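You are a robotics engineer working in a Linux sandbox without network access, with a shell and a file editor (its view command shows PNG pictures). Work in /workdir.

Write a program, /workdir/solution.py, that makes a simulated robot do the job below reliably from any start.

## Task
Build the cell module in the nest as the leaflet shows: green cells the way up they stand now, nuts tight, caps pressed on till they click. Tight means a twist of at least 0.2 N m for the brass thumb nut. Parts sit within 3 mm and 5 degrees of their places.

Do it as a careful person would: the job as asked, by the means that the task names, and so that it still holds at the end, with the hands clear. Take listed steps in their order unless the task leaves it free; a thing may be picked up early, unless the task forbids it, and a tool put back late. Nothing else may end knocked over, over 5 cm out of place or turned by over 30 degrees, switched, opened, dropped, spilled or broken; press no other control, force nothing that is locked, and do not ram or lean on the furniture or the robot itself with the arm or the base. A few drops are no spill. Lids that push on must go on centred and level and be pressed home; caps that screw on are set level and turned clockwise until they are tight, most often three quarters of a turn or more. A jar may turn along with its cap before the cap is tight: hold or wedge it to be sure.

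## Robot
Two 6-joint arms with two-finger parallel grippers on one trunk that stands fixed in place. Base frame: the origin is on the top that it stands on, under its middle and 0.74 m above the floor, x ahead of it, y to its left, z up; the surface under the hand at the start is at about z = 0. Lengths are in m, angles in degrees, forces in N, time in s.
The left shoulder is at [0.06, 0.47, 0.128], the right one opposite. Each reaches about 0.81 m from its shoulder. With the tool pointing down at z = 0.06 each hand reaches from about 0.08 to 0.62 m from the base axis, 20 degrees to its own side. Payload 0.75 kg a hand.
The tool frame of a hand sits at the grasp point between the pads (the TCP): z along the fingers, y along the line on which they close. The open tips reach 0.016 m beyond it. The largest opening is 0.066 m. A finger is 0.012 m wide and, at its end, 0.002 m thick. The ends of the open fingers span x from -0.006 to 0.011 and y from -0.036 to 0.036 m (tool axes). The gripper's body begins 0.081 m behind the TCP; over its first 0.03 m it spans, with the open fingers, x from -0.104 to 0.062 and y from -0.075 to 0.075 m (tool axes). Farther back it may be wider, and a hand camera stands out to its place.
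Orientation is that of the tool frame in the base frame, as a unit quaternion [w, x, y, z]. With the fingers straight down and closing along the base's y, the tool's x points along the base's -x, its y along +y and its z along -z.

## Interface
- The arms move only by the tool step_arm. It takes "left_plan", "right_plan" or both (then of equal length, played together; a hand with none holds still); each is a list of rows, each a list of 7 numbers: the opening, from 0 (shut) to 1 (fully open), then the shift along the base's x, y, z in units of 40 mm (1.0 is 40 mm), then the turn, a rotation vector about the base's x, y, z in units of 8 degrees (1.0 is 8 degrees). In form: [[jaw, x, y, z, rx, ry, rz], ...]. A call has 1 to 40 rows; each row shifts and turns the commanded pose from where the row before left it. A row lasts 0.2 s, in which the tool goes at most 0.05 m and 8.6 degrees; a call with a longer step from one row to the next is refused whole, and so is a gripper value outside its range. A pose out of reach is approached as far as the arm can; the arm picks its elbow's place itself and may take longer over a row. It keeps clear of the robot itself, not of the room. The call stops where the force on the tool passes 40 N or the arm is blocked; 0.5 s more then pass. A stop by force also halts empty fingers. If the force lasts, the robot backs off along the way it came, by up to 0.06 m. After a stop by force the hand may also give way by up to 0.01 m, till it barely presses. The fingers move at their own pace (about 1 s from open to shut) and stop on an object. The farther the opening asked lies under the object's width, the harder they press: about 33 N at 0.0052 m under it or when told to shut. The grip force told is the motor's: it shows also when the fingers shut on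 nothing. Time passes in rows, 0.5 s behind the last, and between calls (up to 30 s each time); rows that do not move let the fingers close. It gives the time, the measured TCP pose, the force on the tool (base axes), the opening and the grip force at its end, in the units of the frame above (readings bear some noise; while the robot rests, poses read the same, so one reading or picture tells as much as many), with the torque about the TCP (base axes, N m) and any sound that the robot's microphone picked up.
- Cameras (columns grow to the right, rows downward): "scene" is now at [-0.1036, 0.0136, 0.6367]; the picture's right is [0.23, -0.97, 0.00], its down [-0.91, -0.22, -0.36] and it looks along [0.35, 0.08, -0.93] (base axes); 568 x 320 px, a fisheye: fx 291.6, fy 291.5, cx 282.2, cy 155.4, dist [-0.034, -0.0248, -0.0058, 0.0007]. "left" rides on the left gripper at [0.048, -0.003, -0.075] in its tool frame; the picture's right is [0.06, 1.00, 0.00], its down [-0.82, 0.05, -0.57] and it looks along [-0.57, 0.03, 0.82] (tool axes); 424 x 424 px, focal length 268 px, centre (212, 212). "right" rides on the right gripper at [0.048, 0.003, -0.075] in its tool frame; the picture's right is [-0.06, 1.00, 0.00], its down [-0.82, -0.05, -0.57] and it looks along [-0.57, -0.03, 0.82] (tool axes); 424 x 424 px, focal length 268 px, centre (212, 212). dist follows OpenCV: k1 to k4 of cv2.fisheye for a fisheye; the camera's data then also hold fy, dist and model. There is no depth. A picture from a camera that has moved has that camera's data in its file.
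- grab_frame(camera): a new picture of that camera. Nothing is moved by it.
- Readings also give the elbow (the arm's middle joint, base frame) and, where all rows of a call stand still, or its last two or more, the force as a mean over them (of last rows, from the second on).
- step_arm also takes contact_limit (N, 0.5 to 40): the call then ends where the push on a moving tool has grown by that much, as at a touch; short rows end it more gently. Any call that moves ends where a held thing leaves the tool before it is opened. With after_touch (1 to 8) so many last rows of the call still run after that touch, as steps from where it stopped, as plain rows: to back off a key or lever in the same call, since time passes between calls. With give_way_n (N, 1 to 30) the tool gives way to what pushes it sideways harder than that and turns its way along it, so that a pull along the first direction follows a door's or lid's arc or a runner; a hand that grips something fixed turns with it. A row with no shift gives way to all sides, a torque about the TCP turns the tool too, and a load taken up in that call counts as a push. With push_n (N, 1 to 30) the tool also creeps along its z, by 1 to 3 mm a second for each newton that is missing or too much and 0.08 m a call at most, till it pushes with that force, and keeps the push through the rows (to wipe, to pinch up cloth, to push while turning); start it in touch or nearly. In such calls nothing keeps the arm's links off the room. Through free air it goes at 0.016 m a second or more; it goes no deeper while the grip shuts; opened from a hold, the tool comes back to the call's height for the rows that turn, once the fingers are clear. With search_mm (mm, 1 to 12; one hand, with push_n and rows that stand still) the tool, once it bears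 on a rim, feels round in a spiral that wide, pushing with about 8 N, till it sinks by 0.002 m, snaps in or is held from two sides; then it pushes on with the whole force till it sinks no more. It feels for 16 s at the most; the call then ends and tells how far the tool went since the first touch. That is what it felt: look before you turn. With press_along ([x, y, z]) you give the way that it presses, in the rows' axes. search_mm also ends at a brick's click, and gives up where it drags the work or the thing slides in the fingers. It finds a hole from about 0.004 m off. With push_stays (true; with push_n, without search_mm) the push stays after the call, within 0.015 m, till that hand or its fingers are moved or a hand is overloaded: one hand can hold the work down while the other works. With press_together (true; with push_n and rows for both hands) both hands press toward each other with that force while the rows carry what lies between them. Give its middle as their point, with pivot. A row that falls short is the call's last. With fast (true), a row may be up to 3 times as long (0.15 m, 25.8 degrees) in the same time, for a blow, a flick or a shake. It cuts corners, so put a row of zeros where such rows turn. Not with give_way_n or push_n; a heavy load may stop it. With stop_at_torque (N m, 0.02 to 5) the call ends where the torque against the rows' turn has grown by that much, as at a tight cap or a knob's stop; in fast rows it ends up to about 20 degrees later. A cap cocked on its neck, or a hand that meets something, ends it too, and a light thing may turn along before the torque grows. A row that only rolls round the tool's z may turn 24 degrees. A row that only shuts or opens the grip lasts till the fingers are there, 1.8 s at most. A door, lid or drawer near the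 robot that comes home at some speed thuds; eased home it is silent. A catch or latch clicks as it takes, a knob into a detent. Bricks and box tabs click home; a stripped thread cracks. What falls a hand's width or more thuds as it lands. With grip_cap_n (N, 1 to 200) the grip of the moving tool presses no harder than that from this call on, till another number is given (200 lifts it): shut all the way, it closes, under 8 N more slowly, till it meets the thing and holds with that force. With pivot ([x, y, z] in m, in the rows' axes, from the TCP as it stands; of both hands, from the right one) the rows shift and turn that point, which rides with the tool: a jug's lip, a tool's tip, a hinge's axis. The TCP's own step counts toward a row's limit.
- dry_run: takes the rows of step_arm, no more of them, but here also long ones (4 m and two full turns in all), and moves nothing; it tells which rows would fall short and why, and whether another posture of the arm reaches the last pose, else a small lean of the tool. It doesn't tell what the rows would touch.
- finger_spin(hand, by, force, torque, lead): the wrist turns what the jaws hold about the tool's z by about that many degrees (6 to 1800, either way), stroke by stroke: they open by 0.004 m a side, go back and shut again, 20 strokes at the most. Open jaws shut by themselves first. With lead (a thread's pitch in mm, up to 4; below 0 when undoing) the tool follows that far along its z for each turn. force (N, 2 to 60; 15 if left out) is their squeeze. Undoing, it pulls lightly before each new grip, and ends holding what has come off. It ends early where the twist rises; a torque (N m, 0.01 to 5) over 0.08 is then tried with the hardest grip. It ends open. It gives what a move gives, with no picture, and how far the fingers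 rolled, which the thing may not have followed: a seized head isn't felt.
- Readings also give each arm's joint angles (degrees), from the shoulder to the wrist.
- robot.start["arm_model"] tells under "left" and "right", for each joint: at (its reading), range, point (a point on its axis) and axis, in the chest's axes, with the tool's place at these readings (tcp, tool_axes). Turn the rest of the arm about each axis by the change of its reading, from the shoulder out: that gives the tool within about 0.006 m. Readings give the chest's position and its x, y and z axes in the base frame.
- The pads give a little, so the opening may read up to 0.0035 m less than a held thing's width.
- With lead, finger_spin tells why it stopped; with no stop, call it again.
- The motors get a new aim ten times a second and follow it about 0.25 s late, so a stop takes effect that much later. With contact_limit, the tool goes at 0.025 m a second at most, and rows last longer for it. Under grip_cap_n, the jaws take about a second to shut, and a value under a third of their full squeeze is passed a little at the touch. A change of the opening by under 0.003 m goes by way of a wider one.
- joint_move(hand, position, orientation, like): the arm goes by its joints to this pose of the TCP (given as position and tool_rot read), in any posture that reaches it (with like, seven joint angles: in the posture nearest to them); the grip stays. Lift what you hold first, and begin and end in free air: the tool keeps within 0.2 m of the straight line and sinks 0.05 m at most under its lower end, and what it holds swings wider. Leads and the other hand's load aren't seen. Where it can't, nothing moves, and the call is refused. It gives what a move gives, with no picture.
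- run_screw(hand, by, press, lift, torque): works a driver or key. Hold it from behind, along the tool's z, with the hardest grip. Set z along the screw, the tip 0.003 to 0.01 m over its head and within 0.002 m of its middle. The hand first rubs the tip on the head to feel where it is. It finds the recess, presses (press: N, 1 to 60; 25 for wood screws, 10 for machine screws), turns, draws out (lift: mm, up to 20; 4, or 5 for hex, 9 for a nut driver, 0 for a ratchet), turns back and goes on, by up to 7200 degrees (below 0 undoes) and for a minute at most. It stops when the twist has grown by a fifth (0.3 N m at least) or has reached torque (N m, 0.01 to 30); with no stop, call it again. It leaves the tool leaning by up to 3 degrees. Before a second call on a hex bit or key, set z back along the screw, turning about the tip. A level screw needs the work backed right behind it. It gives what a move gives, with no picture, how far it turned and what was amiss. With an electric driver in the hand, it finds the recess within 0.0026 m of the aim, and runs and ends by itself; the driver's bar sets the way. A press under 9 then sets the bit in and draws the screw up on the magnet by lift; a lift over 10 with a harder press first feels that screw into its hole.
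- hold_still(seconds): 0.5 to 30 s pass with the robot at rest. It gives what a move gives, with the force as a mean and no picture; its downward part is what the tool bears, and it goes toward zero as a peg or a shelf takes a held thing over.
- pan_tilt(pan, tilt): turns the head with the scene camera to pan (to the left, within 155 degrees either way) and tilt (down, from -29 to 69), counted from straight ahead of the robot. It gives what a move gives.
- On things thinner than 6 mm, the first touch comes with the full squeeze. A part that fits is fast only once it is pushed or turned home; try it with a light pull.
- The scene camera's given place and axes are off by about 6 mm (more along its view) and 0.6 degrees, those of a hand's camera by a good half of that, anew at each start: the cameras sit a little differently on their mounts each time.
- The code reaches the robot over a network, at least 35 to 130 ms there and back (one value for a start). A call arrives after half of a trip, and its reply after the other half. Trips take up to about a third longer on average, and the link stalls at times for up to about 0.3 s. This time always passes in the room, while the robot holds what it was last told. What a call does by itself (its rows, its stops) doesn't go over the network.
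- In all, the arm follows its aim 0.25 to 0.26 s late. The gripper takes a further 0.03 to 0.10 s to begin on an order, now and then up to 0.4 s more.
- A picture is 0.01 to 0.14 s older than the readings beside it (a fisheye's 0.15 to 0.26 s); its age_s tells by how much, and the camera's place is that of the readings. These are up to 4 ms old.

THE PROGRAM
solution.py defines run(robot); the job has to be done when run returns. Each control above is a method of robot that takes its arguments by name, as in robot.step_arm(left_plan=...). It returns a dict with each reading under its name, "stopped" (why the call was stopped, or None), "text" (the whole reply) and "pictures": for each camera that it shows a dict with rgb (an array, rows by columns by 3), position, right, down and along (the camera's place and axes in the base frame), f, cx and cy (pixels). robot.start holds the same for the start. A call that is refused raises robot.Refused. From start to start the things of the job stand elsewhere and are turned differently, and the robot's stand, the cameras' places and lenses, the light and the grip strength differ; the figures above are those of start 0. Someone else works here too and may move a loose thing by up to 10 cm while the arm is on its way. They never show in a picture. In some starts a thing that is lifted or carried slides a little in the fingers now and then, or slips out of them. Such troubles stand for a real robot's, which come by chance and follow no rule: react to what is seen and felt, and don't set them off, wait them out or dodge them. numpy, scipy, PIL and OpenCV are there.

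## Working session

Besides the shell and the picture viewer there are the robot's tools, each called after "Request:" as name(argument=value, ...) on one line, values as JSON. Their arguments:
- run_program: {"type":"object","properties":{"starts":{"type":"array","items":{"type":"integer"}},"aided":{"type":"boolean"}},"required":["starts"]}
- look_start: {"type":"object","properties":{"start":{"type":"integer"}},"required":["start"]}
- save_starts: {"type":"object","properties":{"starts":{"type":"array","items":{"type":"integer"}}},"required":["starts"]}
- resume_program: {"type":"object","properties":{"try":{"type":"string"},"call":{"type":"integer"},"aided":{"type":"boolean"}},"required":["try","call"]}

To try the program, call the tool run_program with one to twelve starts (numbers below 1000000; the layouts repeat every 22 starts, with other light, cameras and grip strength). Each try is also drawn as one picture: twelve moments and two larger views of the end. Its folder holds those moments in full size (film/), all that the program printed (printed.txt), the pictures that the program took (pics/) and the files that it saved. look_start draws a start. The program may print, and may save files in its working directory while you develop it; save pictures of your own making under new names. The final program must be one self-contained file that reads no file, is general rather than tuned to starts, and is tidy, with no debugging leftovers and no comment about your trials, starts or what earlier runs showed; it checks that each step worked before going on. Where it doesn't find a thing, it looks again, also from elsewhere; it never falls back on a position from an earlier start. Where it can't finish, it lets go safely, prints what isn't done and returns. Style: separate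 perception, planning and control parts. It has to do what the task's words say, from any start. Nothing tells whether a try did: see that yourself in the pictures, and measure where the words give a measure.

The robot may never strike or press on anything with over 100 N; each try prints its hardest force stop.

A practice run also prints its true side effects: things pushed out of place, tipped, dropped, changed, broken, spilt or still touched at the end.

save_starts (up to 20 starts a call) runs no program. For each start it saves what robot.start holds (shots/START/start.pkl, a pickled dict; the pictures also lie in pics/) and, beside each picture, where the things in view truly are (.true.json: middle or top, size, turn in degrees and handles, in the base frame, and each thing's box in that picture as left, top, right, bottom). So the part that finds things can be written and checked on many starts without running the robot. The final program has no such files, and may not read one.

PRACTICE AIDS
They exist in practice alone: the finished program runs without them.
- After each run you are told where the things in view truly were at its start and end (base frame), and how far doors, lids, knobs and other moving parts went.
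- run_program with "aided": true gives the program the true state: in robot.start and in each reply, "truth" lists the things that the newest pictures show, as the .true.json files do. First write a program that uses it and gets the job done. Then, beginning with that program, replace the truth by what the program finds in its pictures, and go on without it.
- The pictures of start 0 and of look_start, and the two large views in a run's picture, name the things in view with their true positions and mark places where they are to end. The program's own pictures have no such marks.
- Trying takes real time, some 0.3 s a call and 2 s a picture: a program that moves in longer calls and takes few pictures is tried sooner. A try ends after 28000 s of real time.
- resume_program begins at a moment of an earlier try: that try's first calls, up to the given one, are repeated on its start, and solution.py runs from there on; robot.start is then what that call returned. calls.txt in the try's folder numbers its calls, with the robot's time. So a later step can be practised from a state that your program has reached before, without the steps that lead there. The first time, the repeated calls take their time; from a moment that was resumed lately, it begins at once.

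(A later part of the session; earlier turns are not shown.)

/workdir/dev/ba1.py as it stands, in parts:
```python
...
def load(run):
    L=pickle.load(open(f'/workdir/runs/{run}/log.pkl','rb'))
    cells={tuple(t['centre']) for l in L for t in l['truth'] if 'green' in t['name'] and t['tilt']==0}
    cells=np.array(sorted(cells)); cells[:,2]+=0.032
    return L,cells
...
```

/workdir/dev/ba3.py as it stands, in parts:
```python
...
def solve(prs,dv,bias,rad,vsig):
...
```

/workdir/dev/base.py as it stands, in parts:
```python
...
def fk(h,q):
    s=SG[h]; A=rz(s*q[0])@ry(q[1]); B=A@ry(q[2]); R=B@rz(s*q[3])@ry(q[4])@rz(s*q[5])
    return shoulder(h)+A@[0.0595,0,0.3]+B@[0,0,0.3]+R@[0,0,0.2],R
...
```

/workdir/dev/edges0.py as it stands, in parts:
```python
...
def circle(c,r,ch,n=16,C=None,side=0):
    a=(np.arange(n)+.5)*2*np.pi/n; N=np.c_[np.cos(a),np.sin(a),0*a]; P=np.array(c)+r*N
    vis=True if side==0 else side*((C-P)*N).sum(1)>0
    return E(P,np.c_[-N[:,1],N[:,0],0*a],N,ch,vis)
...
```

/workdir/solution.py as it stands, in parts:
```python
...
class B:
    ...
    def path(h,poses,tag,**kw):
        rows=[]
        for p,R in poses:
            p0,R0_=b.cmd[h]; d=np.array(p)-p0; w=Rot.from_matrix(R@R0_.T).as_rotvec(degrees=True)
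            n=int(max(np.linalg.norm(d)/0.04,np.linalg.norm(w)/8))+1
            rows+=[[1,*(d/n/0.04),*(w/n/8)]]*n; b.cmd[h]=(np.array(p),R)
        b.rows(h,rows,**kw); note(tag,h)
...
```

View /workdir/tmp/m.png

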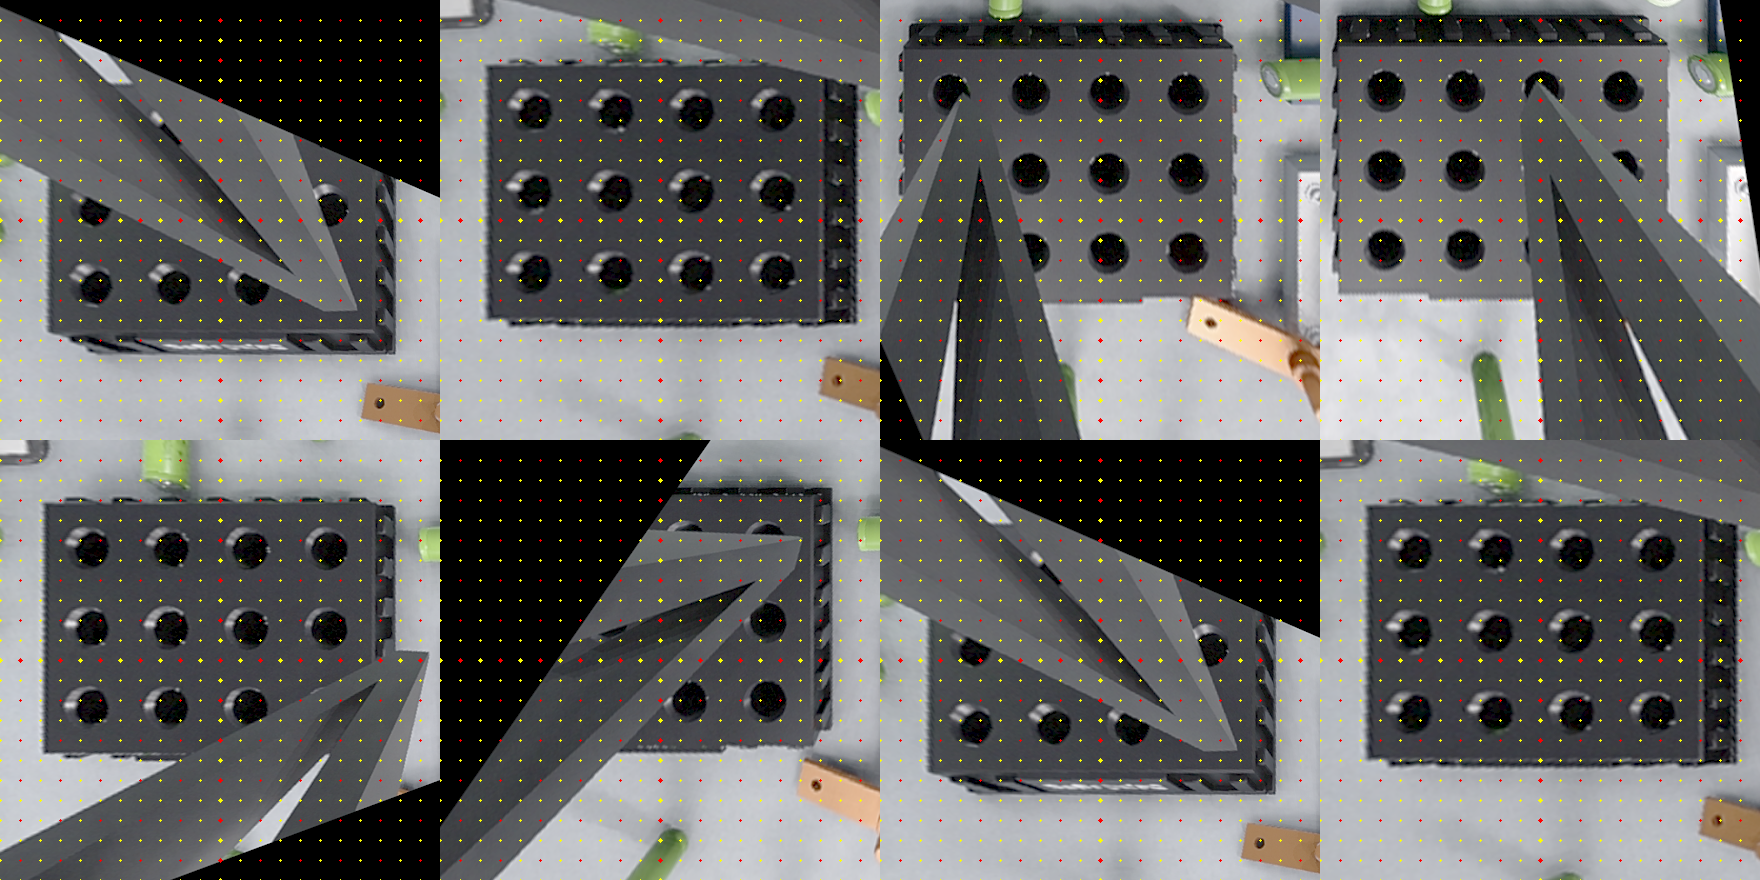

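```bash
mkdir -p /workdir/src; cd /workdir; cat > src/10_geometry.py <<'E'
"""Builds the cell module in its nest with two arms.

The file has five parts: geometry, the shapes of the things, perception, planning, and control
with the job itself. Lengths are in millimetres and angles in degrees; only the calls to the
robot use metres. A pose is a 4 x 4 matrix.
"""
import itertools
import math

import cv2
import numpy as np
from scipy.spatial import ConvexHull
from scipy.spatial.transform import Rotation

# ======================================================================================
# Geometry
# ======================================================================================

X, Y, Z = np.eye(3)


def length(v):
    return np.sqrt(np.sum(np.square(v), axis=-1))


def unit(v):
    return v / np.maximum(length(v), 1e-9)[..., None]


def dot(a, b):
    return np.sum(a * b, axis=-1)


def angle_between(a, b):
    return np.degrees(np.arccos(np.clip(dot(unit(a), unit(b)), -1, 1)))


def turn(vector):
    """The rotation matrix of a rotation vector."""
    return cv2.Rodrigues(np.radians(np.asarray(vector, float)))[0]


def turn_vector(matrix):
    return Rotation.from_matrix(matrix).as_rotvec(degrees=True)


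def turn_onto(a, b):
    """The smallest rotation that takes direction a to direction b."""
    axis = np.cross(a, b)
    if length(axis) < 1e-6:
        axis = np.cross(a, X if abs(a[0]) < 0.7 else Y)
    return turn(unit(axis) * angle_between(a, b))


def frame(place=(0, 0, 0), axes=None):
    pose = np.eye(4)
    pose[:3, 3] = place
    if axes is not None:
        pose[:3, :3] = axes
    return pose


def level(x, y, z=0.0, yaw=0.0):
    return frame((x, y, z), turn(Z * yaw))


def yaw_of(direction):
    return math.degrees(math.atan2(direction[1], direction[0]))


def inverse(pose):
    return frame(-pose[:3, 3] @ pose[:3, :3], pose[:3, :3].T)


def carry(pose, points):
    return np.asarray(points) @ pose[:3, :3].T + pose[:3, 3]


def shifted(pose, shift):
    return frame(pose[:3, 3] + shift, pose[:3, :3])


def nudged(pose, step):
    """The pose shifted by step[:3] and turned about its own origin by step[3:]."""
    return frame(pose[:3, 3] + step[:3], turn(step[3:]) @ pose[:3, :3])


def step_between(start, end):
    """The step that nudges start onto end."""
    return np.concatenate([end[:3, 3] - start[:3, 3], turn_vector(end[:3, :3] @ start[:3, :3].T)])


class Solid:
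    """A convex piece of a thing."""

    FACES = 14

    def __init__(self, corners):
        self.corners = np.array(corners, float)
        planes = np.unique(ConvexHull(self.corners).equations.round(4) + 0.0, axis=0)
        self.planes = planes[np.arange(self.FACES) % len(planes)]
        self.centre = self.corners.mean(0)
        self.radius = length(self.corners - self.centre).max()


def block(xs, ys, zs):
    return Solid(list(itertools.product(xs, ys, zs)))


def slab(long, wide, zs):
    return block((-long / 2, long / 2), (-wide / 2, wide / 2), zs)


def spokes(count):
    angles = (np.arange(count) + 0.5) * 2 * np.pi / count
    return np.stack([np.cos(angles), np.sin(angles), np.zeros(count)], axis=1)


def drum(radius, zs, x=0.0):
    return Solid(np.vstack([radius * spokes(12) + (x, 0, z) for z in zs]))


class Obstacles:
    """The solids of several things in the base frame, for sight lines and clearances."""

    def __init__(self, things):
        planes, centres, radii = [np.zeros((0, Solid.FACES, 4))], [np.zeros((0, 3))], [[]]
        for thing in things:
            planes.append(thing.shape.planes @ inverse(thing.pose))
            centres.append(carry(thing.pose, thing.shape.centres))
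            radii.append(thing.shape.radii)
        self.planes, self.centres, self.radii = map(np.concatenate, (planes, centres, radii))

    def hide(self, eye, points):
        """Tells for each point whether a solid lies between it and the eye."""
        rays = unit(points - eye)
        towards = self.centres - eye
        along = rays @ towards.T
        near = dot(towards, towards) - along ** 2 < self.radii ** 2
        ray, solid = np.nonzero(near & (along - self.radii < length(points - eye)[:, None]))
        planes = self.planes[solid]
        start = planes[..., :3] @ eye + planes[..., 3] + 0.5
        end = np.einsum("nkj,nj->nk", planes[..., :3], (points - rays)[ray]) + planes[..., 3] + 0.5
        crossing = start / np.where(start == end, 1e-9, start - end)
        enter = np.where(start > 0, np.where(end > 0, 2, crossing), 0).max(1, initial=0)
        leave = np.where(end > 0, np.where(start > 0, -1, crossing), 1).min(1, initial=1)
        hidden = np.zeros(len(points), bool)
        hidden[ray[enter < leave]] = True
        return hidden

    def gaps(self, points, limit=25.0):
        """The distance of each point from the nearest solid, up to the limit."""
        squares = (dot(points, points)[:, None] - 2 * points @ self.centres.T
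                   + dot(self.centres, self.centres))
        point, solid = np.nonzero(squares < (self.radii + limit) ** 2)
        planes = self.planes[solid]
        outside = np.einsum("nkj,nj->nk", planes[..., :3], points[point]) + planes[..., 3]
        gaps = np.full(len(points), limit)
        np.minimum.at(gaps, point, outside.max(1, initial=-np.inf))
        return gaps


E
cat > src/20_shapes.py <<'E'
# ======================================================================================
# The shapes of the things
# ======================================================================================

# An edge is sought where a mix of red, green and blue falls; "either" takes a rise as well.
HUES = {"light": (1 / 3, 1 / 3, 1 / 3), "dark": (-1 / 3, -1 / 3, -1 / 3),
        "either": (1 / 3, 1 / 3, 1 / 3), "green": (-0.5, 1, -0.5), "blue": (-1, 0, 1),
        "brass": (0.5, 0.5, -1), "copper": (1, 0, -1), "red": (1, -0.5, -0.5)}
HUE_NAMES = list(HUES)
HUE_MIXES = np.array(list(HUES.values()), np.float32)

# The columns of a table of edge samples. A sample is seen while its front face is turned
# towards the camera and its back face away; OUT points to the side where its hue falls.
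POINT, ALONG, OUT, FRONT, BACK = (slice(3 * k, 3 * k + 3) for k in range(5))
HUE = 15


def samples(points, along, out, front, back, hue):
    columns = np.broadcast_arrays(points, along, out, front, back)
    return np.column_stack([*columns, np.full(len(points), HUE_NAMES.index(hue))])


def points_along(a, b, spacing):
    count = max(2, round(length(b - a) / spacing))
    return a + (np.arange(count)[:, None] + 0.5) / count * (b - a)


def outline(points, along, one, other, hue):
    """The edge between two faces, seen while it is on the thing's outline."""
    return np.vstack([samples(points, along, one + other, one, other, hue),
                      samples(points, along, one + other, other, one, hue)])


def slab_outline(long, wide, zs, hue, spacing=6.0):
    half = np.array([long, wide, zs[1] - zs[0]]) / 2
    tables = []
    for along, one, other in ((X, Y, Z), (Y, Z, X), (Z, X, Y)):
        if along @ half > spacing:
            for a, b in itertools.product((-1, 1), repeat=2):
                middle = (a * one + b * other) * half + Z * np.mean(zs)
                points = points_along(middle - along * half, middle + along * half, spacing)
                tables.append(outline(points, along, a * one, b * other, hue))
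    return np.vstack(tables)


def top_border(long, wide, z, hue, out=1, wall=0, spacing=6.0):
    """A rectangle on a top face. With a wall that faces outwards (1) or inwards (-1) below
    it, only the sides whose wall is turned away are used."""
    half = np.array([long, wide, 0]) / 2
    tables = []
    for along, side in ((X, Y), (X, -Y), (Y, X), (Y, -X)):
        middle = side * half + Z * z
        points = points_along(middle - along * half, middle + along * half, spacing)
        tables.append(samples(points, along, out * side, Z, wall * side if wall else -Z, hue))
    return np.vstack(tables)


def ring(centre, radius, hue, out=1, wall=0, face=Z, count=16):
    """A circle on a flat face, with the same options as top_border."""
    radial = spokes(count)
    return samples(centre + radius * radial, np.cross(Z, radial), out * radial, face,
                   wall * radial if wall else -face, hue)


def rim(centre, radius, face, hue, count=20):
    """The rim at the end of a cylinder, seen where it is on the outline."""
    radial = spokes(count)
    return outline(centre + radius * radial, np.cross(Z, radial), face, radial, hue)


class Shape:
    """Solids, edges, and rods (x, radius, bottom, top, hue) whose sides show as lines."""

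    def __init__(self, solids, edges=(), rods=()):
        self.solids, self.rods = solids, rods
        self.fixed_edges = np.vstack([np.zeros((0, HUE + 1)), *edges])
        self.planes = np.array([solid.planes for solid in solids])
        self.centres = np.array([solid.centre for solid in solids])
        self.radii = np.array([solid.radius for solid in solids])
        self.corners = np.vstack([solid.corners for solid in solids])
        self.centre = self.centres[0]

    def edges(self, eye):
        """The edge samples that face an eye, all in the shape's own frame."""
        table = self.fixed_edges
        sight = unit(eye - table[:, POINT])
        facing = (dot(sight, table[:, FRONT]) > 0.08) & (dot(sight, table[:, BACK]) < 0)
        tables = [table[facing]]
        for x, radius, bottom, top, hue in self.rods:
            towards = (eye - X * x) * (1, 1, 0)
            share = radius / max(length(towards), 1e-6)
            if share < 0.8 and length(towards) > 0.12 * length(eye):
                for side in (-1, 1):
                    normal = turn(Z * side * math.degrees(math.acos(share))) @ unit(towards)
                    foot = X * x + radius * normal
                    points = points_along(foot + Z * bottom, foot + Z * top, 3.0)
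                    tables.append(samples(points, Z, normal, Z, Z, hue))
        return np.vstack(tables)


class Thing:
    """A shape at a pose. Its origin is the middle of its underside."""

    def __init__(self, name, shape, pose):
        self.name, self.shape, self.pose = name, shape, pose

    @property
    def centre(self):
        return carry(self.pose, self.shape.centre)

    @property
    def corners(self):
        return carry(self.pose, self.shape.corners)

    @property
    def tilt(self):
        return angle_between(self.pose[:3, 2], Z)

    def at(self, pose):
        return Thing(self.name, self.shape, pose)


NEST_FLOOR, NEST_TOP = 12.0, 22.0
CARRIER_LONG, CARRIER_WIDE, CARRIER_TOP, POCKET_FLOOR = 190.0, 58.0, 30.0, 4.0
STUD_X, STUD_SHOULDER, STUD_TOP = 84.0, 59.0, 85.0
PLATE_TOP, PIN_X, PIN_TOP = 10.0, 12.0, 17.0
CELL_RADIUS, CELL_TOP = 9.2, 65.0
BAR_LONG, BAR_WIDE, BAR_TOP = 92.0, 22.0, 3.0
BAR_STUD_X, BAR_PIN_X, POST_X, POST_RADIUS, POST_FOOT, POST_TOP = 35.0, -37.0, -13.0, 5.0, 7.0, 21.0
NUT_RADIUS, NUT_TOP = 13.0, 13.0
CAP_RADIUS, CAP_TOP = 8.8, 18.5
POCKETS = [((k - 2.5) * 22.0 + row * 5.5, row * 12.5) for row in (1, -1) for k in range(6)]


def nest_shape():
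    walls = [block((-106, 106), (side * 30, side * 40), (NEST_FLOOR, NEST_TOP)) for side in (-1, 1)]
    ends = [block((side * 96, side * 106), (-40, 40), (NEST_FLOOR, NEST_TOP)) for side in (-1, 1)]
    return Shape([slab(250, 105, (0, NEST_FLOOR)), *walls, *ends],
                 [top_border(212.4, 80.2, NEST_TOP, "light", wall=1),
                  top_border(192.2, 60.5, NEST_TOP, "light", out=-1, wall=-1),
                  top_border(250.5, 105.1, 11.5, "either", wall=1)])


def rest_shape():
    ribs = [block((x - 4, x + 4), (-40, 40), (6, 14)) for x in (-73, -1)]
    return Shape([slab(250, 90, (0, 6)), *ribs], [slab_outline(250.9, 90.7, (0, 5.8), "blue")])


def carrier_shape():
    posts = [drum(6.4, (CARRIER_TOP, STUD_SHOULDER), x) for x in (-STUD_X, STUD_X)]
    studs = [drum(3.0, (STUD_SHOULDER, STUD_TOP), x) for x in (-STUD_X, STUD_X)]
    return Shape([slab(CARRIER_LONG, CARRIER_WIDE, (0, CARRIER_TOP)), *posts, *studs],
                 [slab_outline(CARRIER_LONG, CARRIER_WIDE, (0, CARRIER_TOP), "dark")])


def plate_shape():
    pins = [drum(2.0, (PLATE_TOP, PIN_TOP), x) for x in (-PIN_X, PIN_X)]
    return Shape([slab(CARRIER_LONG, CARRIER_WIDE, (0, PLATE_TOP)), *pins],
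                 [slab_outline(CARRIER_LONG, CARRIER_WIDE, (0, PLATE_TOP), "dark", 4.0)])


def cell_shape():
    return Shape([drum(CELL_RADIUS, (0, CELL_TOP))],
                 [rim(0 * Z, CELL_RADIUS, -Z, "green"), rim(CELL_TOP * Z, CELL_RADIUS, Z, "green"),
                  ring(CELL_TOP * Z, 6.7, "green", out=-1)],
                 [(0, CELL_RADIUS, 3, CELL_TOP - 3, "green")])


def bar_shape(hue):
    solids = [slab(BAR_LONG, BAR_WIDE, (0, BAR_TOP)), drum(8.0, (BAR_TOP, POST_FOOT), POST_X),
              drum(POST_RADIUS, (POST_FOOT, POST_TOP), POST_X)]
    inside = "light" if hue == "either" else hue
    holes = [ring(np.array([x, 0, BAR_TOP]), radius, inside, out=-1, count=12)
             for x, radius in ((BAR_STUD_X, 3.3), (BAR_PIN_X, 2.4))]
    if hue == "either":
        border = top_border(BAR_LONG, BAR_WIDE, BAR_TOP, hue, spacing=3.0)
    else:
        border = slab_outline(BAR_LONG, BAR_WIDE, (0, BAR_TOP), hue, 3.0)
    return Shape(solids, [border, *holes])


def nut_shape():
    ends = ((0 * Z, -Z), (NUT_TOP * Z, Z))
    return Shape([drum(NUT_RADIUS, (0, NUT_TOP))],
                 [rim(end, NUT_RADIUS, face, "brass", 28) for end, face in ends]
                 + [ring(end, 3.2, "dark", face=face, count=12) for end, face in ends],
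                 [(0, NUT_RADIUS, 1, NUT_TOP - 1, "brass")])


def cap_shape(hue):
    return Shape([drum(CAP_RADIUS, (0, CAP_TOP))],
                 [rim(0 * Z, CAP_RADIUS, -Z, hue), rim((CAP_TOP - 1.2) * Z, CAP_RADIUS, Z, hue)],
                 [(0, CAP_RADIUS, 1, CAP_TOP - 3, hue)])


SHAPES = {"nest": nest_shape(), "rest": rest_shape(), "carrier": carrier_shape(),
          "rack": Shape([slab(170, 130, (0, 30))], [top_border(166, 126, 30, "dark", wall=1)]),
          "plate": plate_shape(), "cell": cell_shape(), "nut": nut_shape(),
          "copper bar": bar_shape("copper"), "aluminium bar": bar_shape("either"),
          "red cap": cap_shape("red"), "black cap": cap_shape("dark")}


def make(name, pose):
    return Thing(name, SHAPES[name], pose)


E
cat > src/25_robot.py <<'E'
# ======================================================================================
# The robot's geometry
# ======================================================================================

HANDS = ("left", "right")
FULL_OPENING = 66.0
UPPER_ARM, FOREARM, WRIST_TO_TOOL = np.array([59.5, 0, 300.0]), 300.0, 200.0
JOINT_LOW = np.array([-175, -104, 2, -175, -105, -175.0])
JOINT_HIGH = np.array([175, 70, 178, 175, 126, 175.0])


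def tool_axes(heading, pitch=0.0, roll=0.0):
    """Fingers down, leaning by pitch towards the heading; the camera is on the rear side."""
    return turn(Z * heading) @ turn(-Y * pitch) @ turn(X * roll) @ np.diag([-1.0, 1, -1])


class ArmModel:
    """An arm's kinematics, with the errors that the calibration finds."""

    # Joint offsets (6), the camera's shift and turn on its mount (6), the shoulder's (5).
    ERROR_SPREAD = np.array([1.5, 1, 1, 3, 3, 3, 3, 3, 3, 0.35, 0.35, 0.35, 3, 3, 2, 0.4, 0.4])

    def __init__(self, hand):
        self.hand = hand
        self.side = 1 if hand == "left" else -1
        self.shoulder = np.array([60.0, 470.0 * self.side, 128.0])
        self.mount = np.eye(4)
        self.errors = np.zeros(len(self.ERROR_SPREAD))

    def links(self, joints):
        """The nominal places of elbow and wrist, and the nominal tool pose."""
        upper = turn(-self.side * Z * joints[0]) @ turn(Y * joints[1])
        fore = upper @ turn(Y * joints[2])
        axes = (fore @ turn(-self.side * Z * joints[3]) @ turn(Y * joints[4])
                @ turn(-self.side * Z * joints[5]))
        elbow = self.shoulder + upper @ UPPER_ARM
        wrist = elbow + fore[:, 2] * FOREARM
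        return elbow, wrist, frame(wrist + axes[:, 2] * WRIST_TO_TOOL, axes)

    def nominal(self, joints):
        return self.links(joints)[2]

    def stand(self, errors):
        return nudged(frame(self.shoulder), np.append(errors[12:], 0)) @ frame(-self.shoulder)

    def tool(self, joints, errors=None):
        """Where the tool truly is at these joint readings."""
        errors = self.errors if errors is None else errors
        return self.stand(errors) @ self.nominal(joints + errors[:6])

    def camera_in_tool(self, errors=None):
        return nudged(self.mount, (self.errors if errors is None else errors)[6:12])

    def camera(self, joints, errors=None):
        return self.tool(joints, errors) @ self.camera_in_tool(errors)

    def nominal_joints(self, poses):
        """Joint angles for a stack of nominal tool poses; NaN where they are out of reach."""
        axes = poses[..., :3, :3]
        wrist = poses[..., :3, 3] - WRIST_TO_TOOL * axes[..., 2] - self.shoulder
        upper, crook = length(UPPER_ARM), math.atan2(UPPER_ARM[0], UPPER_ARM[2])
        cosine = (dot(wrist, wrist) - upper ** 2 - FOREARM ** 2) / (2 * upper * FOREARM)
        bend = np.arccos(np.where(np.abs(cosine) < 1, cosine, np.nan))
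        swing = np.arctan2(wrist[..., 1], wrist[..., 0])
        lean = (np.arctan2(length(wrist[..., :2]), wrist[..., 2])
                - np.arctan2(FOREARM * np.sin(bend), upper + FOREARM * np.cos(bend)))
        outward = np.stack([np.cos(swing), np.sin(swing), 0 * swing], axis=-1)
        sine, cosine = np.sin(lean + bend)[..., None], np.cos(lean + bend)[..., None]
        fore = np.stack([cosine * outward - sine * Z, np.cross(Z, outward),
                         sine * outward + cosine * Z], axis=-2)
        rest = fore @ axes
        return np.degrees(np.stack([
            -self.side * swing, lean - crook, bend + crook,
            -self.side * np.arctan2(rest[..., 1, 2], rest[..., 0, 2]),
            np.arccos(np.clip(rest[..., 2, 2], -1, 1)),
            -self.side * np.arctan2(rest[..., 2, 1], -rest[..., 2, 0])], axis=-1))

    def joints(self, poses):
        """The joint readings at which the tool is truly at these poses."""
        return self.nominal_joints(inverse(self.stand(self.errors)) @ poses) - self.errors[:6]

    def reaches(self, poses):
        """Whether the poses can be held with the arm clearly bent and off its joint limits."""
        joints = self.joints(poses)
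        within = (joints > JOINT_LOW + 4) & (joints < JOINT_HIGH - 4)
        return within.all(-1) & (joints[..., 2] > 28) & (joints[..., 4] > 15)


E
cat > build.py <<'E'
import sys,glob
parts=[open(f).read() for f in sorted(glob.glob('/workdir/src/[0-9]*.py'))]
src=''.join(parts).rstrip()+'\n'
open('/workdir/dev/sol.py','w').write(src)
extra=''.join('\n\n'+open('/workdir/dev/'+f).read() for f in sys.argv[1:] if f!='lib')
if 'lib' not in sys.argv: open('/workdir/solution.py','w').write(src+extra)
E
python build.py lib; python - <<'E'
import sys; sys.path.insert(0,'/workdir/dev')
from sol import *
import base,pickle
rng=np.random.default_rng(0)
for h in HANDS:
    m=ArmModel(h); m.errors=rng.normal(size=17)
    q=np.array([30,20,60,15,80,-50.]); print(np.abs(m.nominal(q)[:3,3]-base.fk(h,np.radians(q))[0]*1e3).max(), m.joints(m.tool(q)), m.reaches(np.array([m.tool(q),m.tool(q)])))
# nominal mounts from the start pictures
for s in (0,1,5,9,23):
    st=pickle.load(open(f'/workdir/shots/{s}/start.pkl','rb'))
    for h in HANDS:
        p=st['pictures'][h]; q=np.array(st[h+'_joint angles'])[[0,1,3,4,5,6]]; T=ArmModel(h).nominal(q)
        C=frame(np.array(p['position'])*1e3,np.array([p['right'],p['down'],p['along']]).T); M=inverse(T)@C
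        print(s,h,M[:3,3].round(1),M[:3,:3].T.round(3).tolist(),p['f'],p['cx'],p['cy'], st['chest position'],st['chest axes'][0])
E
```

```text
1.1368683772161603e-13 [ 30.  20.  60.  15.  80. -50.] [ True  True]
1.1368683772161603e-13 [ 30.  20.  60.  15.  80. -50.] [ True  True]
0 left [ 47.   -2.9 -74.9] [[0.062, 0.998, 0.001], [-0.816, 0.051, -0.576], [-0.575, 0.034, 0.817]] 267.6 212.0 212.0 [0.0001, 0.0001, 0.1281] [1.0, -0.0004, 0.0]
0 right [ 47.4   3.7 -74.6] [[-0.061, 0.998, -0.0], [-0.815, -0.05, -0.577], [-0.576, -0.035, 0.817]] 267.6 212.0 212.0 [0.0001, 0.0001, 0.1281] [1.0, -0.0004, 0.0]
1 left [ 47.6  -3.4 -75. ] [[0.059, 0.998, 0.0], [-0.815, 0.048, -0.577], [-0.576, 0.033, 0.817]] 267.6 212.0 212.0 [0.0001, -0.0, 0.128] [1.0, -0.0004, 0.0]
1 right [ 48.    4.2 -74.4] [[-0.062, 0.998, -0.001], [-0.816, -0.051, -0.576], [-0.575, -0.035, 0.818]] 267.6 212.0 212.0 [0.0001, -0.0, 0.128] [1.0, -0.0004, 0.0]
5 left [ 48.2  -3.3 -74.5] [[0.059, 0.998, 0.002], [-0.816, 0.049, -0.577], [-0.576, 0.032, 0.817]] 267.6 212.0 212.0 [0.0, 0.0, 0.128] [1.0, -0.0004, 0.0]
5 right [ 47.3   1.4 -73.7] [[-0.061, 0.998, 0.003], [-0.816, -0.048, -0.576], [-0.575, -0.038, 0.818]] 267.6 212.0 212.0 [0.0, 0.0, 0.128] [1.0, -0.0004, 0.0]
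9 left [ 48.2  -2.4 -74.8] [[0.062, 0.998, -0.0], [-0.816, 0.05, -0.576], [-0.575, 0.036, 0.818]] 267.6 212.0 212.0 [0.0002, 0.0, 0.1281] [1.0, -0.0004, 0.0]
9 right [ 49.2   2.3 -74.5] [[-0.06, 0.998, -0.002], [-0.816, -0.05, -0.575], [-0.574, -0.032, 0.818]] 267.6 212.0 212.0 [0.0002, 0.0, 0.1281] [1.0, -0.0004, 0.0]
23 left [ 47.7  -2.4 -74.6] [[0.059, 0.998, -0.001], [-0.816, 0.048, -0.576], [-0.575, 0.035, 0.818]] 267.6 212.0 212.0 [-0.0, 0.0001, 0.128] [1.0, -0.0004, 0.0]
23 right [ 48.7   3.2 -73.7] [[-0.063, 0.998, 0.001], [-0.816, -0.051, -0.575], [-0.574, -0.037, 0.818]] 267.6 212.0 212.0 [-0.0, 0.0001, 0.128] [1.0, -0.0004, 0.0]
```

```bash
cd /workdir; cat >> src/25_robot.py <<'E'
def finger(side, opening):
    inner = side * opening / 2
    return Solid([(x, inner + side * thick, z)
                  for xs, thickness, z in (((-2.5, 8), 2, 16), ((-30, 30), 26, -74))
                  for x in xs for thick in (0, thickness)])


def fingers_shape(opening):
    return Shape([finger(side, opening) for side in (-1, 1)])


E
cat > src/30_views.py <<'E'
# ======================================================================================
# Perception: pictures, and fitting the edges of known shapes to them
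# ======================================================================================

# By how many pixels an edge of each hue is seen too far out.
EDGE_BIAS = np.array([{"dark": -0.5, "green": -0.6, "blue": -0.9}.get(name, 0.0) for name in HUE_NAMES])
EDGE_NOISE = 0.7
VIEW_SPREAD = np.array([0.4, 0.4, 0.4, 0.1, 0.1, 0.1])


def camera_pose(picture):
    axes = Rotation.from_matrix(np.array([picture[k] for k in ("right", "down", "along")]).T)
    return frame(1000 * np.array(picture["position"]), axes.as_matrix())


class View:
    """A picture, scaled so that the bench is (1, 1, 1), and the pose of its camera."""

    def __init__(self, picture, model=None, joints=None, opening=FULL_OPENING):
        image = cv2.GaussianBlur(picture["rgb"].astype(np.float32), (0, 0), 0.7)
        pixels = image[::4, ::4].reshape(-1, 3)
        grey = (pixels.min(1) > 0.7 * pixels.max(1)) & (pixels.mean(1) > 0.5 * np.percentile(pixels, 90))
        self.image = image / np.maximum(np.median(pixels[grey] if grey.any() else pixels, axis=0), 1)
        self.size = np.array(image.shape[1::-1])
        self.focal = np.array([picture["f"], picture.get("fy", picture["f"])])
        self.middle = np.array([picture["cx"], picture["cy"]]) - 0.5
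        self.fisheye = picture.get("dist")
        self.model, self.joints, self.opening = model, joints, opening
        self.unsettled = camera_pose(picture)
        self.slack = np.zeros(6)
        self.others = []
        self.update()

    def update(self):
        """Takes over a new calibration or a new slack, the error of this one view."""
        self.clear = np.ones(self.image.shape[:2], bool)
        if self.model is not None:
            self.unsettled = self.model.camera(self.joints)
        self.pose = nudged(self.unsettled, self.slack)
        self.eye = self.pose[:3, 3]
        if self.model is not None:
            self.tool = self.pose @ inverse(self.model.camera_in_tool())
            fingers = Thing("fingers", fingers_shape(self.opening), self.tool)
            self.clear = ~self.silhouette([fingers], 6)

    def project(self, points):
        """Pixels of points in the base frame; those behind the camera fall far outside."""
        local = (points - self.eye) @ self.pose[:3, :3]
        flat = local[..., :2] / np.maximum(local[..., 2:], 1e-3)
        if self.fisheye is not None:
            radius = np.maximum(length(flat), 1e-9)
            angle = np.arctan(radius)
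            bent = angle * np.polyval([*self.fisheye[::-1], 1], angle ** 2)
            flat = flat * np.where(angle < 1.1, bent / radius, 1e3)[..., None]
        return np.clip(flat * self.focal + self.middle, -1e4, 1e4)

    def shows(self, pixels, border=4):
        """Whether the pixels lie in the picture and beside the hand's own fingers."""
        inside = ((pixels > border) & (pixels < self.size - 1 - border)).all(-1)
        columns, rows = np.moveaxis(np.where(inside[..., None], pixels, 0).round().astype(int), -1, 0)
        return inside & self.clear[rows, columns]

    def silhouette(self, things, grow=0):
        mask = np.zeros(self.image.shape[:2], np.uint8)
        for thing in things:
            for solid in thing.shape.solids:
                corners = carry(thing.pose, solid.corners)
                depth = (corners - self.eye) @ self.pose[:3, 2]
                ahead, behind = depth > 10, depth <= 10
                share = (depth[ahead, None] - 10) / (depth[ahead, None] - depth[behind])
                cut = corners[ahead, None] + share[..., None] * (corners[behind] - corners[ahead, None])
                if ahead.any():
                    pixels = self.project(np.vstack([corners[ahead], cut.reshape(-1, 3)]))
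                    hull = cv2.convexHull(np.round(8 * pixels).astype(np.int32))
                    cv2.fillConvexPoly(mask, hull, 1, shift=3)
        return cv2.dilate(mask, np.ones((2 * grow + 1,) * 2, np.uint8)) > 0

    def edges_of(self, things, obstacles):
        """The edge samples in sight: table in the base frame, owner, pixels and normals."""
        tables = []
        for number, thing in enumerate(things):
            table = thing.shape.edges(carry(inverse(thing.pose), self.eye))
            moved = table[:, :9].reshape(-1, 3, 3) @ thing.pose[:3, :3].T
            moved[:, 0] += thing.pose[:3, 3]
            tables.append(np.column_stack([moved.reshape(-1, 9), table[:, 9:], np.full(len(table), number)]))
        table = np.vstack(tables)
        table = table[self.shows(self.project(table[:, POINT]))]
        table = table[~obstacles.hide(self.eye, table[:, POINT])]
        across = np.cross(table[:, ALONG], table[:, POINT] - self.eye)
        across *= np.where(dot(across, table[:, OUT]) < 0, -1, 1)[:, None]
        normals = unit((across @ self.pose[:3, :3])[:, :2])
        return table, table[:, -1].astype(int), self.project(table[:, POINT]), normals

    def find_edges(self, pixels, normals, hues, reach):
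        """How far along its normal each edge truly lies, and how strong it is."""
        if not len(pixels):
            return np.zeros(0), np.zeros(0)
        steps = np.arange(-reach - 1, reach + 1.01, 0.5)
        line = pixels[:, None] + steps[:, None] * normals[:, None]
        sideways = normals[:, None, ::-1] * (-1, 1)
        colours = sum(cv2.remap(self.image, (line + k * sideways).astype(np.float32), None,
                                cv2.INTER_CUBIC, borderMode=cv2.BORDER_REPLICATE) for k in (-1, 0, 1))
        profile = np.einsum("nsc,nc->ns", colours, HUE_MIXES[hues]) / 3
        fall = profile[:, :-2] - profile[:, 2:]
        fall = np.where((hues == HUE_NAMES.index("either"))[:, None], np.abs(fall), fall)
        before, here, after, steps = fall[:, :-2], fall[:, 1:-1], fall[:, 2:], steps[2:-2]
        peaks = np.where((here >= before) & (here > after), np.maximum(here, 0), 0)
        best = np.arange(len(pixels)), (peaks * np.exp(-0.8 * (steps / reach) ** 2)).argmax(1)
        curve = np.minimum(before[best] - 2 * here[best] + after[best], -1e-6)
        fine = np.clip(0.25 * (before[best] - after[best]) / curve, -0.25, 0.25)
        return steps[best[1]] + fine - EDGE_BIAS[hues], peaks[best]


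class Guess:
    """What is known of a thing's pose before a fit: a spread along and about three axes."""

    def __init__(self, thing, spread, axes=None):
        self.thing, self.pose = thing, thing.pose
        axes = np.kron(np.eye(2), np.eye(3) if axes is None else axes)
        self.weight = axes @ np.diag(np.asarray(spread, float) ** -2) @ axes.T


def lying_flat(thing, spread=10.0, yaw=10.0):
    return Guess(thing, (spread, spread, 0.02, 0.01, 0.01, yaw))


def fit(views, guesses, fixed, scene, reaches, models=(), view_spread=VIEW_SPREAD):
    """Moves the guessed things, the views and the given arm models until the edges meet.

    Edges of the fixed things hold the views in place, and the scene hides what lies behind
    it. Returns for each guessed thing the share of its edge samples that were met, and how
    many were in sight."""
    things = [guess.thing for guess in guesses] + list(fixed)
    count = len(ArmModel.ERROR_SPREAD)
    view_at, model_at = 6 * len(things), 6 * (len(things) + len(views))
    size = model_at + count * len(models)
    for reach in reaches:
        normal, gradient = np.zeros((size, size)), np.zeros(size)
        priors = [(6 * k, guess.weight, step_between(guess.pose, guess.thing.pose))
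                  for k, guess in enumerate(guesses)]
        priors += [(6 * k, 1e9 * np.eye(6), np.zeros(6)) for k in range(len(guesses), len(things))]
        priors += [(view_at + 6 * k, np.diag(view_spread ** -2), view.slack) for k, view in enumerate(views)]
        priors += [(model_at + count * k, np.diag(model.ERROR_SPREAD ** -2), model.errors)
                   for k, model in enumerate(models)]
        for start, weight, value in priors:
            span = slice(start, start + len(value))
            normal[span, span] += weight
            gradient[span] += weight @ value
        met, seen = np.zeros(len(things)), np.zeros(len(things))
        origins = np.array([thing.pose[:3, 3] for thing in things])
        for number, view in enumerate(views):
            obstacles = Obstacles({*scene, *things, *view.others})
            table, owners, pixels, normals = view.edges_of(things, obstacles)
            misses, strengths = view.find_edges(pixels, normals, table[:, HUE].astype(int), reach)
            weights = (np.clip(strengths / 0.06 - 0.2, 0, 1) / EDGE_NOISE ** 2
                       / (1 + (misses / (0.3 * reach)) ** 2) ** 2)
            np.add.at(met, owners, (strengths > 0.02) & (np.abs(misses) < 1.0))
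            np.add.at(seen, owners, 1)
            points = table[:, POINT]
            slopes = np.stack([dot(view.project(points + 0.01 * axis) - pixels, normals) / 0.01
                               for axis in (X, Y, Z)], axis=1)
            of_view = -np.hstack([slopes, np.radians(np.cross(points - view.eye, slopes))])
            of_thing = np.hstack([slopes, np.radians(np.cross(points - origins[owners], slopes))])
            rows = np.zeros((len(points), size))
            rows[np.arange(len(points))[:, None], 6 * owners[:, None] + np.arange(6)] = of_thing
            rows[:, view_at + 6 * number:][:, :6] = of_view
            if view.model in models:
                effects = [step_between(view.unsettled, view.model.camera(view.joints, view.model.errors + change))
                           for change in 0.01 * np.eye(count)]
                rows[:, model_at + count * models.index(view.model):][:, :count] = of_view @ np.transpose(effects) / 0.01
            used = np.flatnonzero(rows.any(0))
            rows = rows[:, used]
            normal[np.ix_(used, used)] += rows.T @ (rows * weights[:, None])
            gradient[used] -= rows.T @ (weights * misses)
        step = -np.linalg.solve(normal, gradient)
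        for k, guess in enumerate(guesses):
            guess.thing.pose = nudged(guess.thing.pose, step[6 * k:][:6])
        for k, model in enumerate(models):
            model.errors = model.errors + step[model_at + count * k:][:count]
        for k, view in enumerate(views):
            view.slack = view.slack + step[view_at + 6 * k:][:6]
            view.update()
    return [(met[k] / max(seen[k], 1), int(seen[k])) for k in range(len(guesses))]


E
cat > dev/dbg.py <<'E'
import sys; sys.path.insert(0,'/workdir/dev')
from sol import *
import pickle,time
np.set_printoptions(precision=2,suppress=True,linewidth=200)
def bgr(v,g=0.8): return (np.clip(v.image[...,::-1]*0.62,0,1)**g*255).astype(np.uint8)
def overlay(v,things,scene=(),S=2,g=0.8,rot=True,mask=True,reach=2.5):
    im=cv2.resize(bgr(v,g),None,fx=S,fy=S,interpolation=cv2.INTER_CUBIC)
    if mask:
        c,_=cv2.findContours(cv2.resize((~v.clear).astype(np.uint8),None,fx=S,fy=S,interpolation=cv2.INTER_NEAREST),cv2.RETR_LIST,cv2.CHAIN_APPROX_SIMPLE); cv2.drawContours(im,c,-1,(255,255,0),1)
    if things:
        t,o,px,n=v.edges_of(things,Obstacles({*things,*scene,*v.others})); m,s=v.find_edges(px,n,t[:,HUE].astype(int),reach)
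        for p,a,b in zip(px,m,s): cv2.circle(im,tuple(np.round((p+.5)*S-.5).astype(int).tolist()),1,(255,0,255) if abs(a)<1 and b>.02 else (0,0,255),-1)
    return im[::-1,::-1].copy() if rot and v.model else im
def sheet(ims,cols,out='/workdir/tmp/m.png',labels=None):
    H=max(i.shape[0] for i in ims); W=max(i.shape[1] for i in ims)
    ims=[cv2.cvtColor(i,cv2.COLOR_GRAY2BGR) if i.ndim==2 else i for i in ims]
    ims=[cv2.copyMakeBorder(i,0,H-i.shape[0],0,W-i.shape[1],0) for i in ims]
    if labels is not None:
        for i,l in zip(ims,labels): cv2.putText(i,str(l),(4,14),0,0.5,(0,255,255),1)
    while len(ims)%cols: ims.append(np.zeros_like(ims[0]))
    cv2.imwrite(out,np.vstack([np.hstack(ims[i:i+cols]) for i in range(0,len(ims),cols)]))
E
python build.py lib; python - <<'E'
import sys; sys.path.insert(0,'/workdir/dev')
from dbg import *
ims=[]
for s in (0,3,4,5):
    st=pickle.load(open(f'/workdir/shots/{s}/start.pkl','rb')); v=View(st['pictures']['scene'])
    x,y=np.meshgrid(np.arange(600,-20,-2.),np.arange(560,-560,-2.),indexing='ij'); px=v.project(np.stack([x,y,0*x+20],-1)).astype(np.float32)
    im=cv2.remap(v.image,px,None,cv2.INTER_LINEAR); r,g,b=im.transpose(2,0,1)
    ims+=[(np.clip(im[...,::-1]*.6,0,1)*255).astype(np.uint8),np.clip(128+(r-b)*900,0,255).astype(np.uint8),np.clip((r+g+b)/3*300-180,0,255).astype(np.uint8)]
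sheet(ims,3)
E
```

```text
(no output)
```

View /workdir/tmp/m.png

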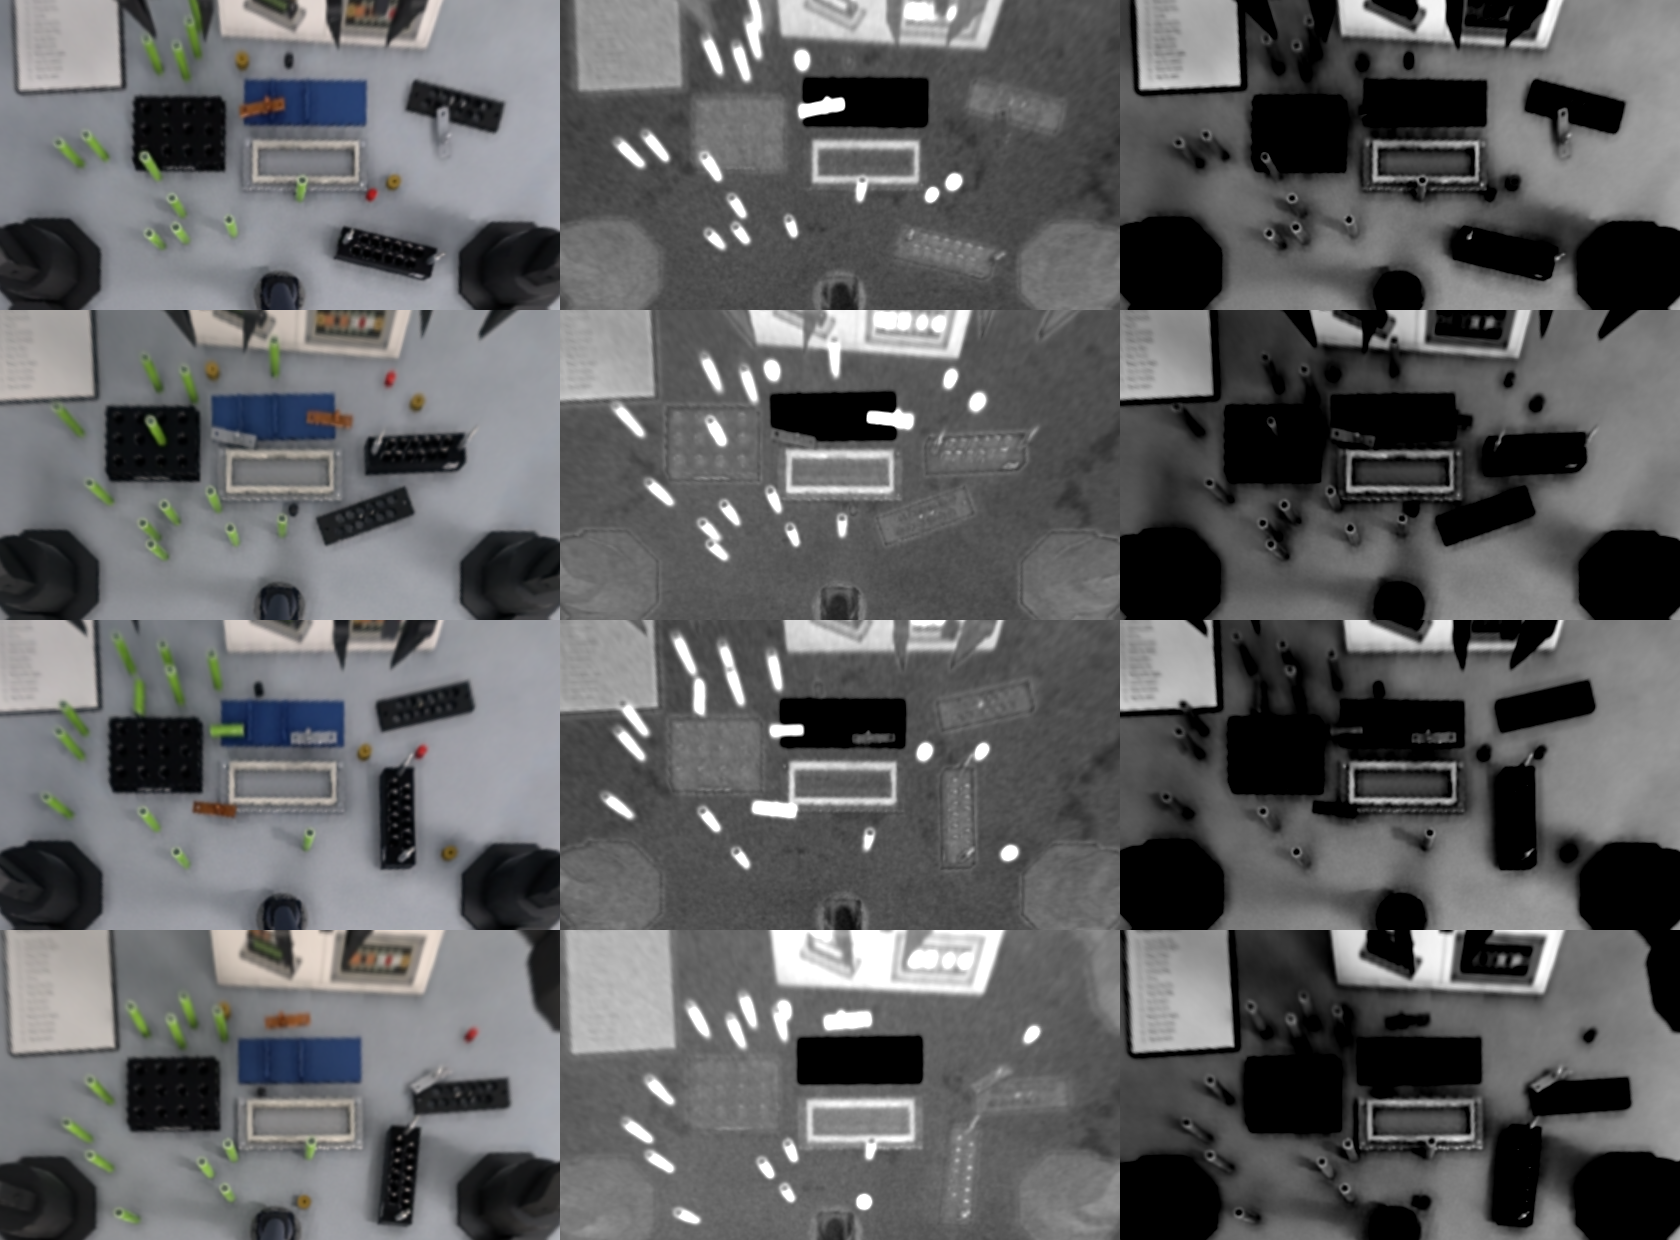

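```bash
cd /workdir; python - <<'E'
import re
s=open('src/30_views.py').read()
old=s[s.index('        image = cv2.GaussianBlur(picture'):s.index('    def update(self)')]
new='''        self.image = cv2.GaussianBlur(picture["rgb"].astype(np.float32), (0, 0), 0.7)
        self.size = np.array(self.image.shape[1::-1])
        self.focal = np.array([picture["f"], picture.get("fy", picture["f"])])
        self.middle = np.array([picture["cx"], picture["cy"]]) - 0.5
        self.fisheye = picture.get("dist")
        self.model, self.joints, self.opening = model, joints, opening
        self.unsettled = camera_pose(picture)
        self.slack = np.zeros(6)
        self.others = []
        self.update()
        self.image /= self.bench_colour()

    def bench_colour(self):
        pixels = self.project(BENCH[::3, ::3].reshape(-1, 3))
        columns, rows = pixels[self.shows(pixels)].round().astype(int).T
        colours = self.image[rows, columns]
        grey = (colours.min(1) > 0.65 * colours.max(1)) & (colours.mean(1) > 60)
        return np.median(colours[grey], axis=0) if grey.sum() > 20 else np.float32(140)

'''
s=s.replace(old,new)
s=s.replace('''

def camera_pose''','''
# The places on the bench at which things are sought.
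GRID = 2.0
BENCH = np.stack(np.meshgrid(np.arange(-20, 620, GRID), np.arange(-560, 560, GRID), [0.0],
                             indexing="ij"), axis=-1)[:, :, 0]


def camera_pose''',1)
open('src/30_views.py','w').write(s)
E
python build.py lib; python - <<'E'
import sys; sys.path.insert(0,'/workdir/dev')
from dbg import *
st=pickle.load(open(f'/workdir/shots/0/start.pkl','rb')); h='left'
m=ArmModel(h); q=np.array(st[h+'_joint angles'])[[0,1,3,4,5,6]]; m.mount=inverse(m.nominal(q))@camera_pose(st['pictures'][h])
v=View(st['pictures'][h],m,q); sheet([overlay(v,[],S=2)],1,'/workdir/tmp/m2.png')
P=BENCH[::8,::8].reshape(-1,3)+Z*15; P=P[(P[:,0]>20)&(P[:,0]<580)&(P[:,1]>-60)&(P[:,1]<520)&(length(P[:,:2]-[50,470])>110)&(length(P[:,:2])>60)]
C=[]
for x,y,z,hd,pi in itertools.product(range(140,461,80),range(40,441,80),(170,220,270),range(-180,180,30),(-30,-15,0,15)):
    T=frame((x,y,z),tool_axes(hd,pi))
    if not m.reaches(T) or np.hypot(x,y)<170: continue
    q=m.joints(T)
    if q[2]<40 or abs(q[5])>150: continue
    v.pose=m.camera(q); v.eye=v.pose[:3,3]; d=P-v.eye
    w=v.shows(v.project(P),8)*np.clip((520-length(d))/120,0,1)*(-unit(d)[:,2]>0.6)
    C.append(((x,y,z,hd,pi),w,q,unit(d)))
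print(len(C),len(P)); W=np.array([c[1] for c in C]); n=np.zeros(len(P))
f=lambda n:(3*np.minimum(n,1)+2*np.minimum(n,2)+np.minimum(n,3)+.3*np.minimum(n,4))
sel=[]
def gain(sel):
    n=sum((C[j][1] for j in sel),np.zeros(len(P))); out=[]
    for c in C:
        w=c[1]
        for j in sel: w=w*np.where(C[j][1]>0,np.clip((1-dot(c[3],C[j][3]))/0.06,0,1),1)
        out.append(f(n+w).sum())
    return np.array(out)
for k in range(7): sel.append(int(gain(sel).argmax()))
for it in range(2):
    for k in range(7): sel[k]=int(gain(sel[:k]+sel[k+1:]).argmax())
n=sum(C[j][1] for j in sel)
for j in sel: print(C[j][0],C[j][2])
print([(n>=a).mean().round(2) for a in (.5,1,2,3,4)]); print(P[n<1.5][:,:2].astype(int).tolist()[:60])
E
```

```text
3051 1170
(140, 200, 220, -90, -30) [ 77.8    3.96  91.78  -6.62 113.56 -13.26]
(380, 280, 270, -180, -30) [  40.82  -12.93  101.12  -20.43   69.46 -135.76]
(380, 40, 270, -180, -30) [  62.9    28.01   46.87  -26.43   90.35 -120.75]
(220, 360, 270, -120, -30) [ 60.77 -25.25 111.72 -26.85 107.98 -64.37]
(220, 120, 270, 0, -30) [ 53.39  15.83  65.97  26.23 114.75  61.03]
(380, 440, 270, 150, -30) [ -4.9  -23.55 110.41  17.87  68.77 142.2 ]
(460, 200, 270, 90, -30) [ 23.03  15.52  66.42  27.48  85.86 113.99]
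[np.float64(1.0), np.float64(1.0), np.float64(0.9), np.float64(0.57), np.float64(0.16)]
[[28, 96], [28, 112], [316, -48], [316, -32], [332, -48], [332, -32], [348, -48], [348, -32], [364, -48], [364, -32], [380, -48], [380, -32], [396, -48], [396, -32], [412, -48], [412, -32], [428, -48], [444, -48], [460, -48], [460, 512], [476, -48], [476, 512], [492, -48], [492, -32], [508, -48], [508, -32], [508, -16], [524, -48], [524, -32], [524, -16], [540, -48], [540, -32], [540, -16], [556, -48], [556, -32], [556, -16], [572, -48], [572, -32], [572, -16]]
```

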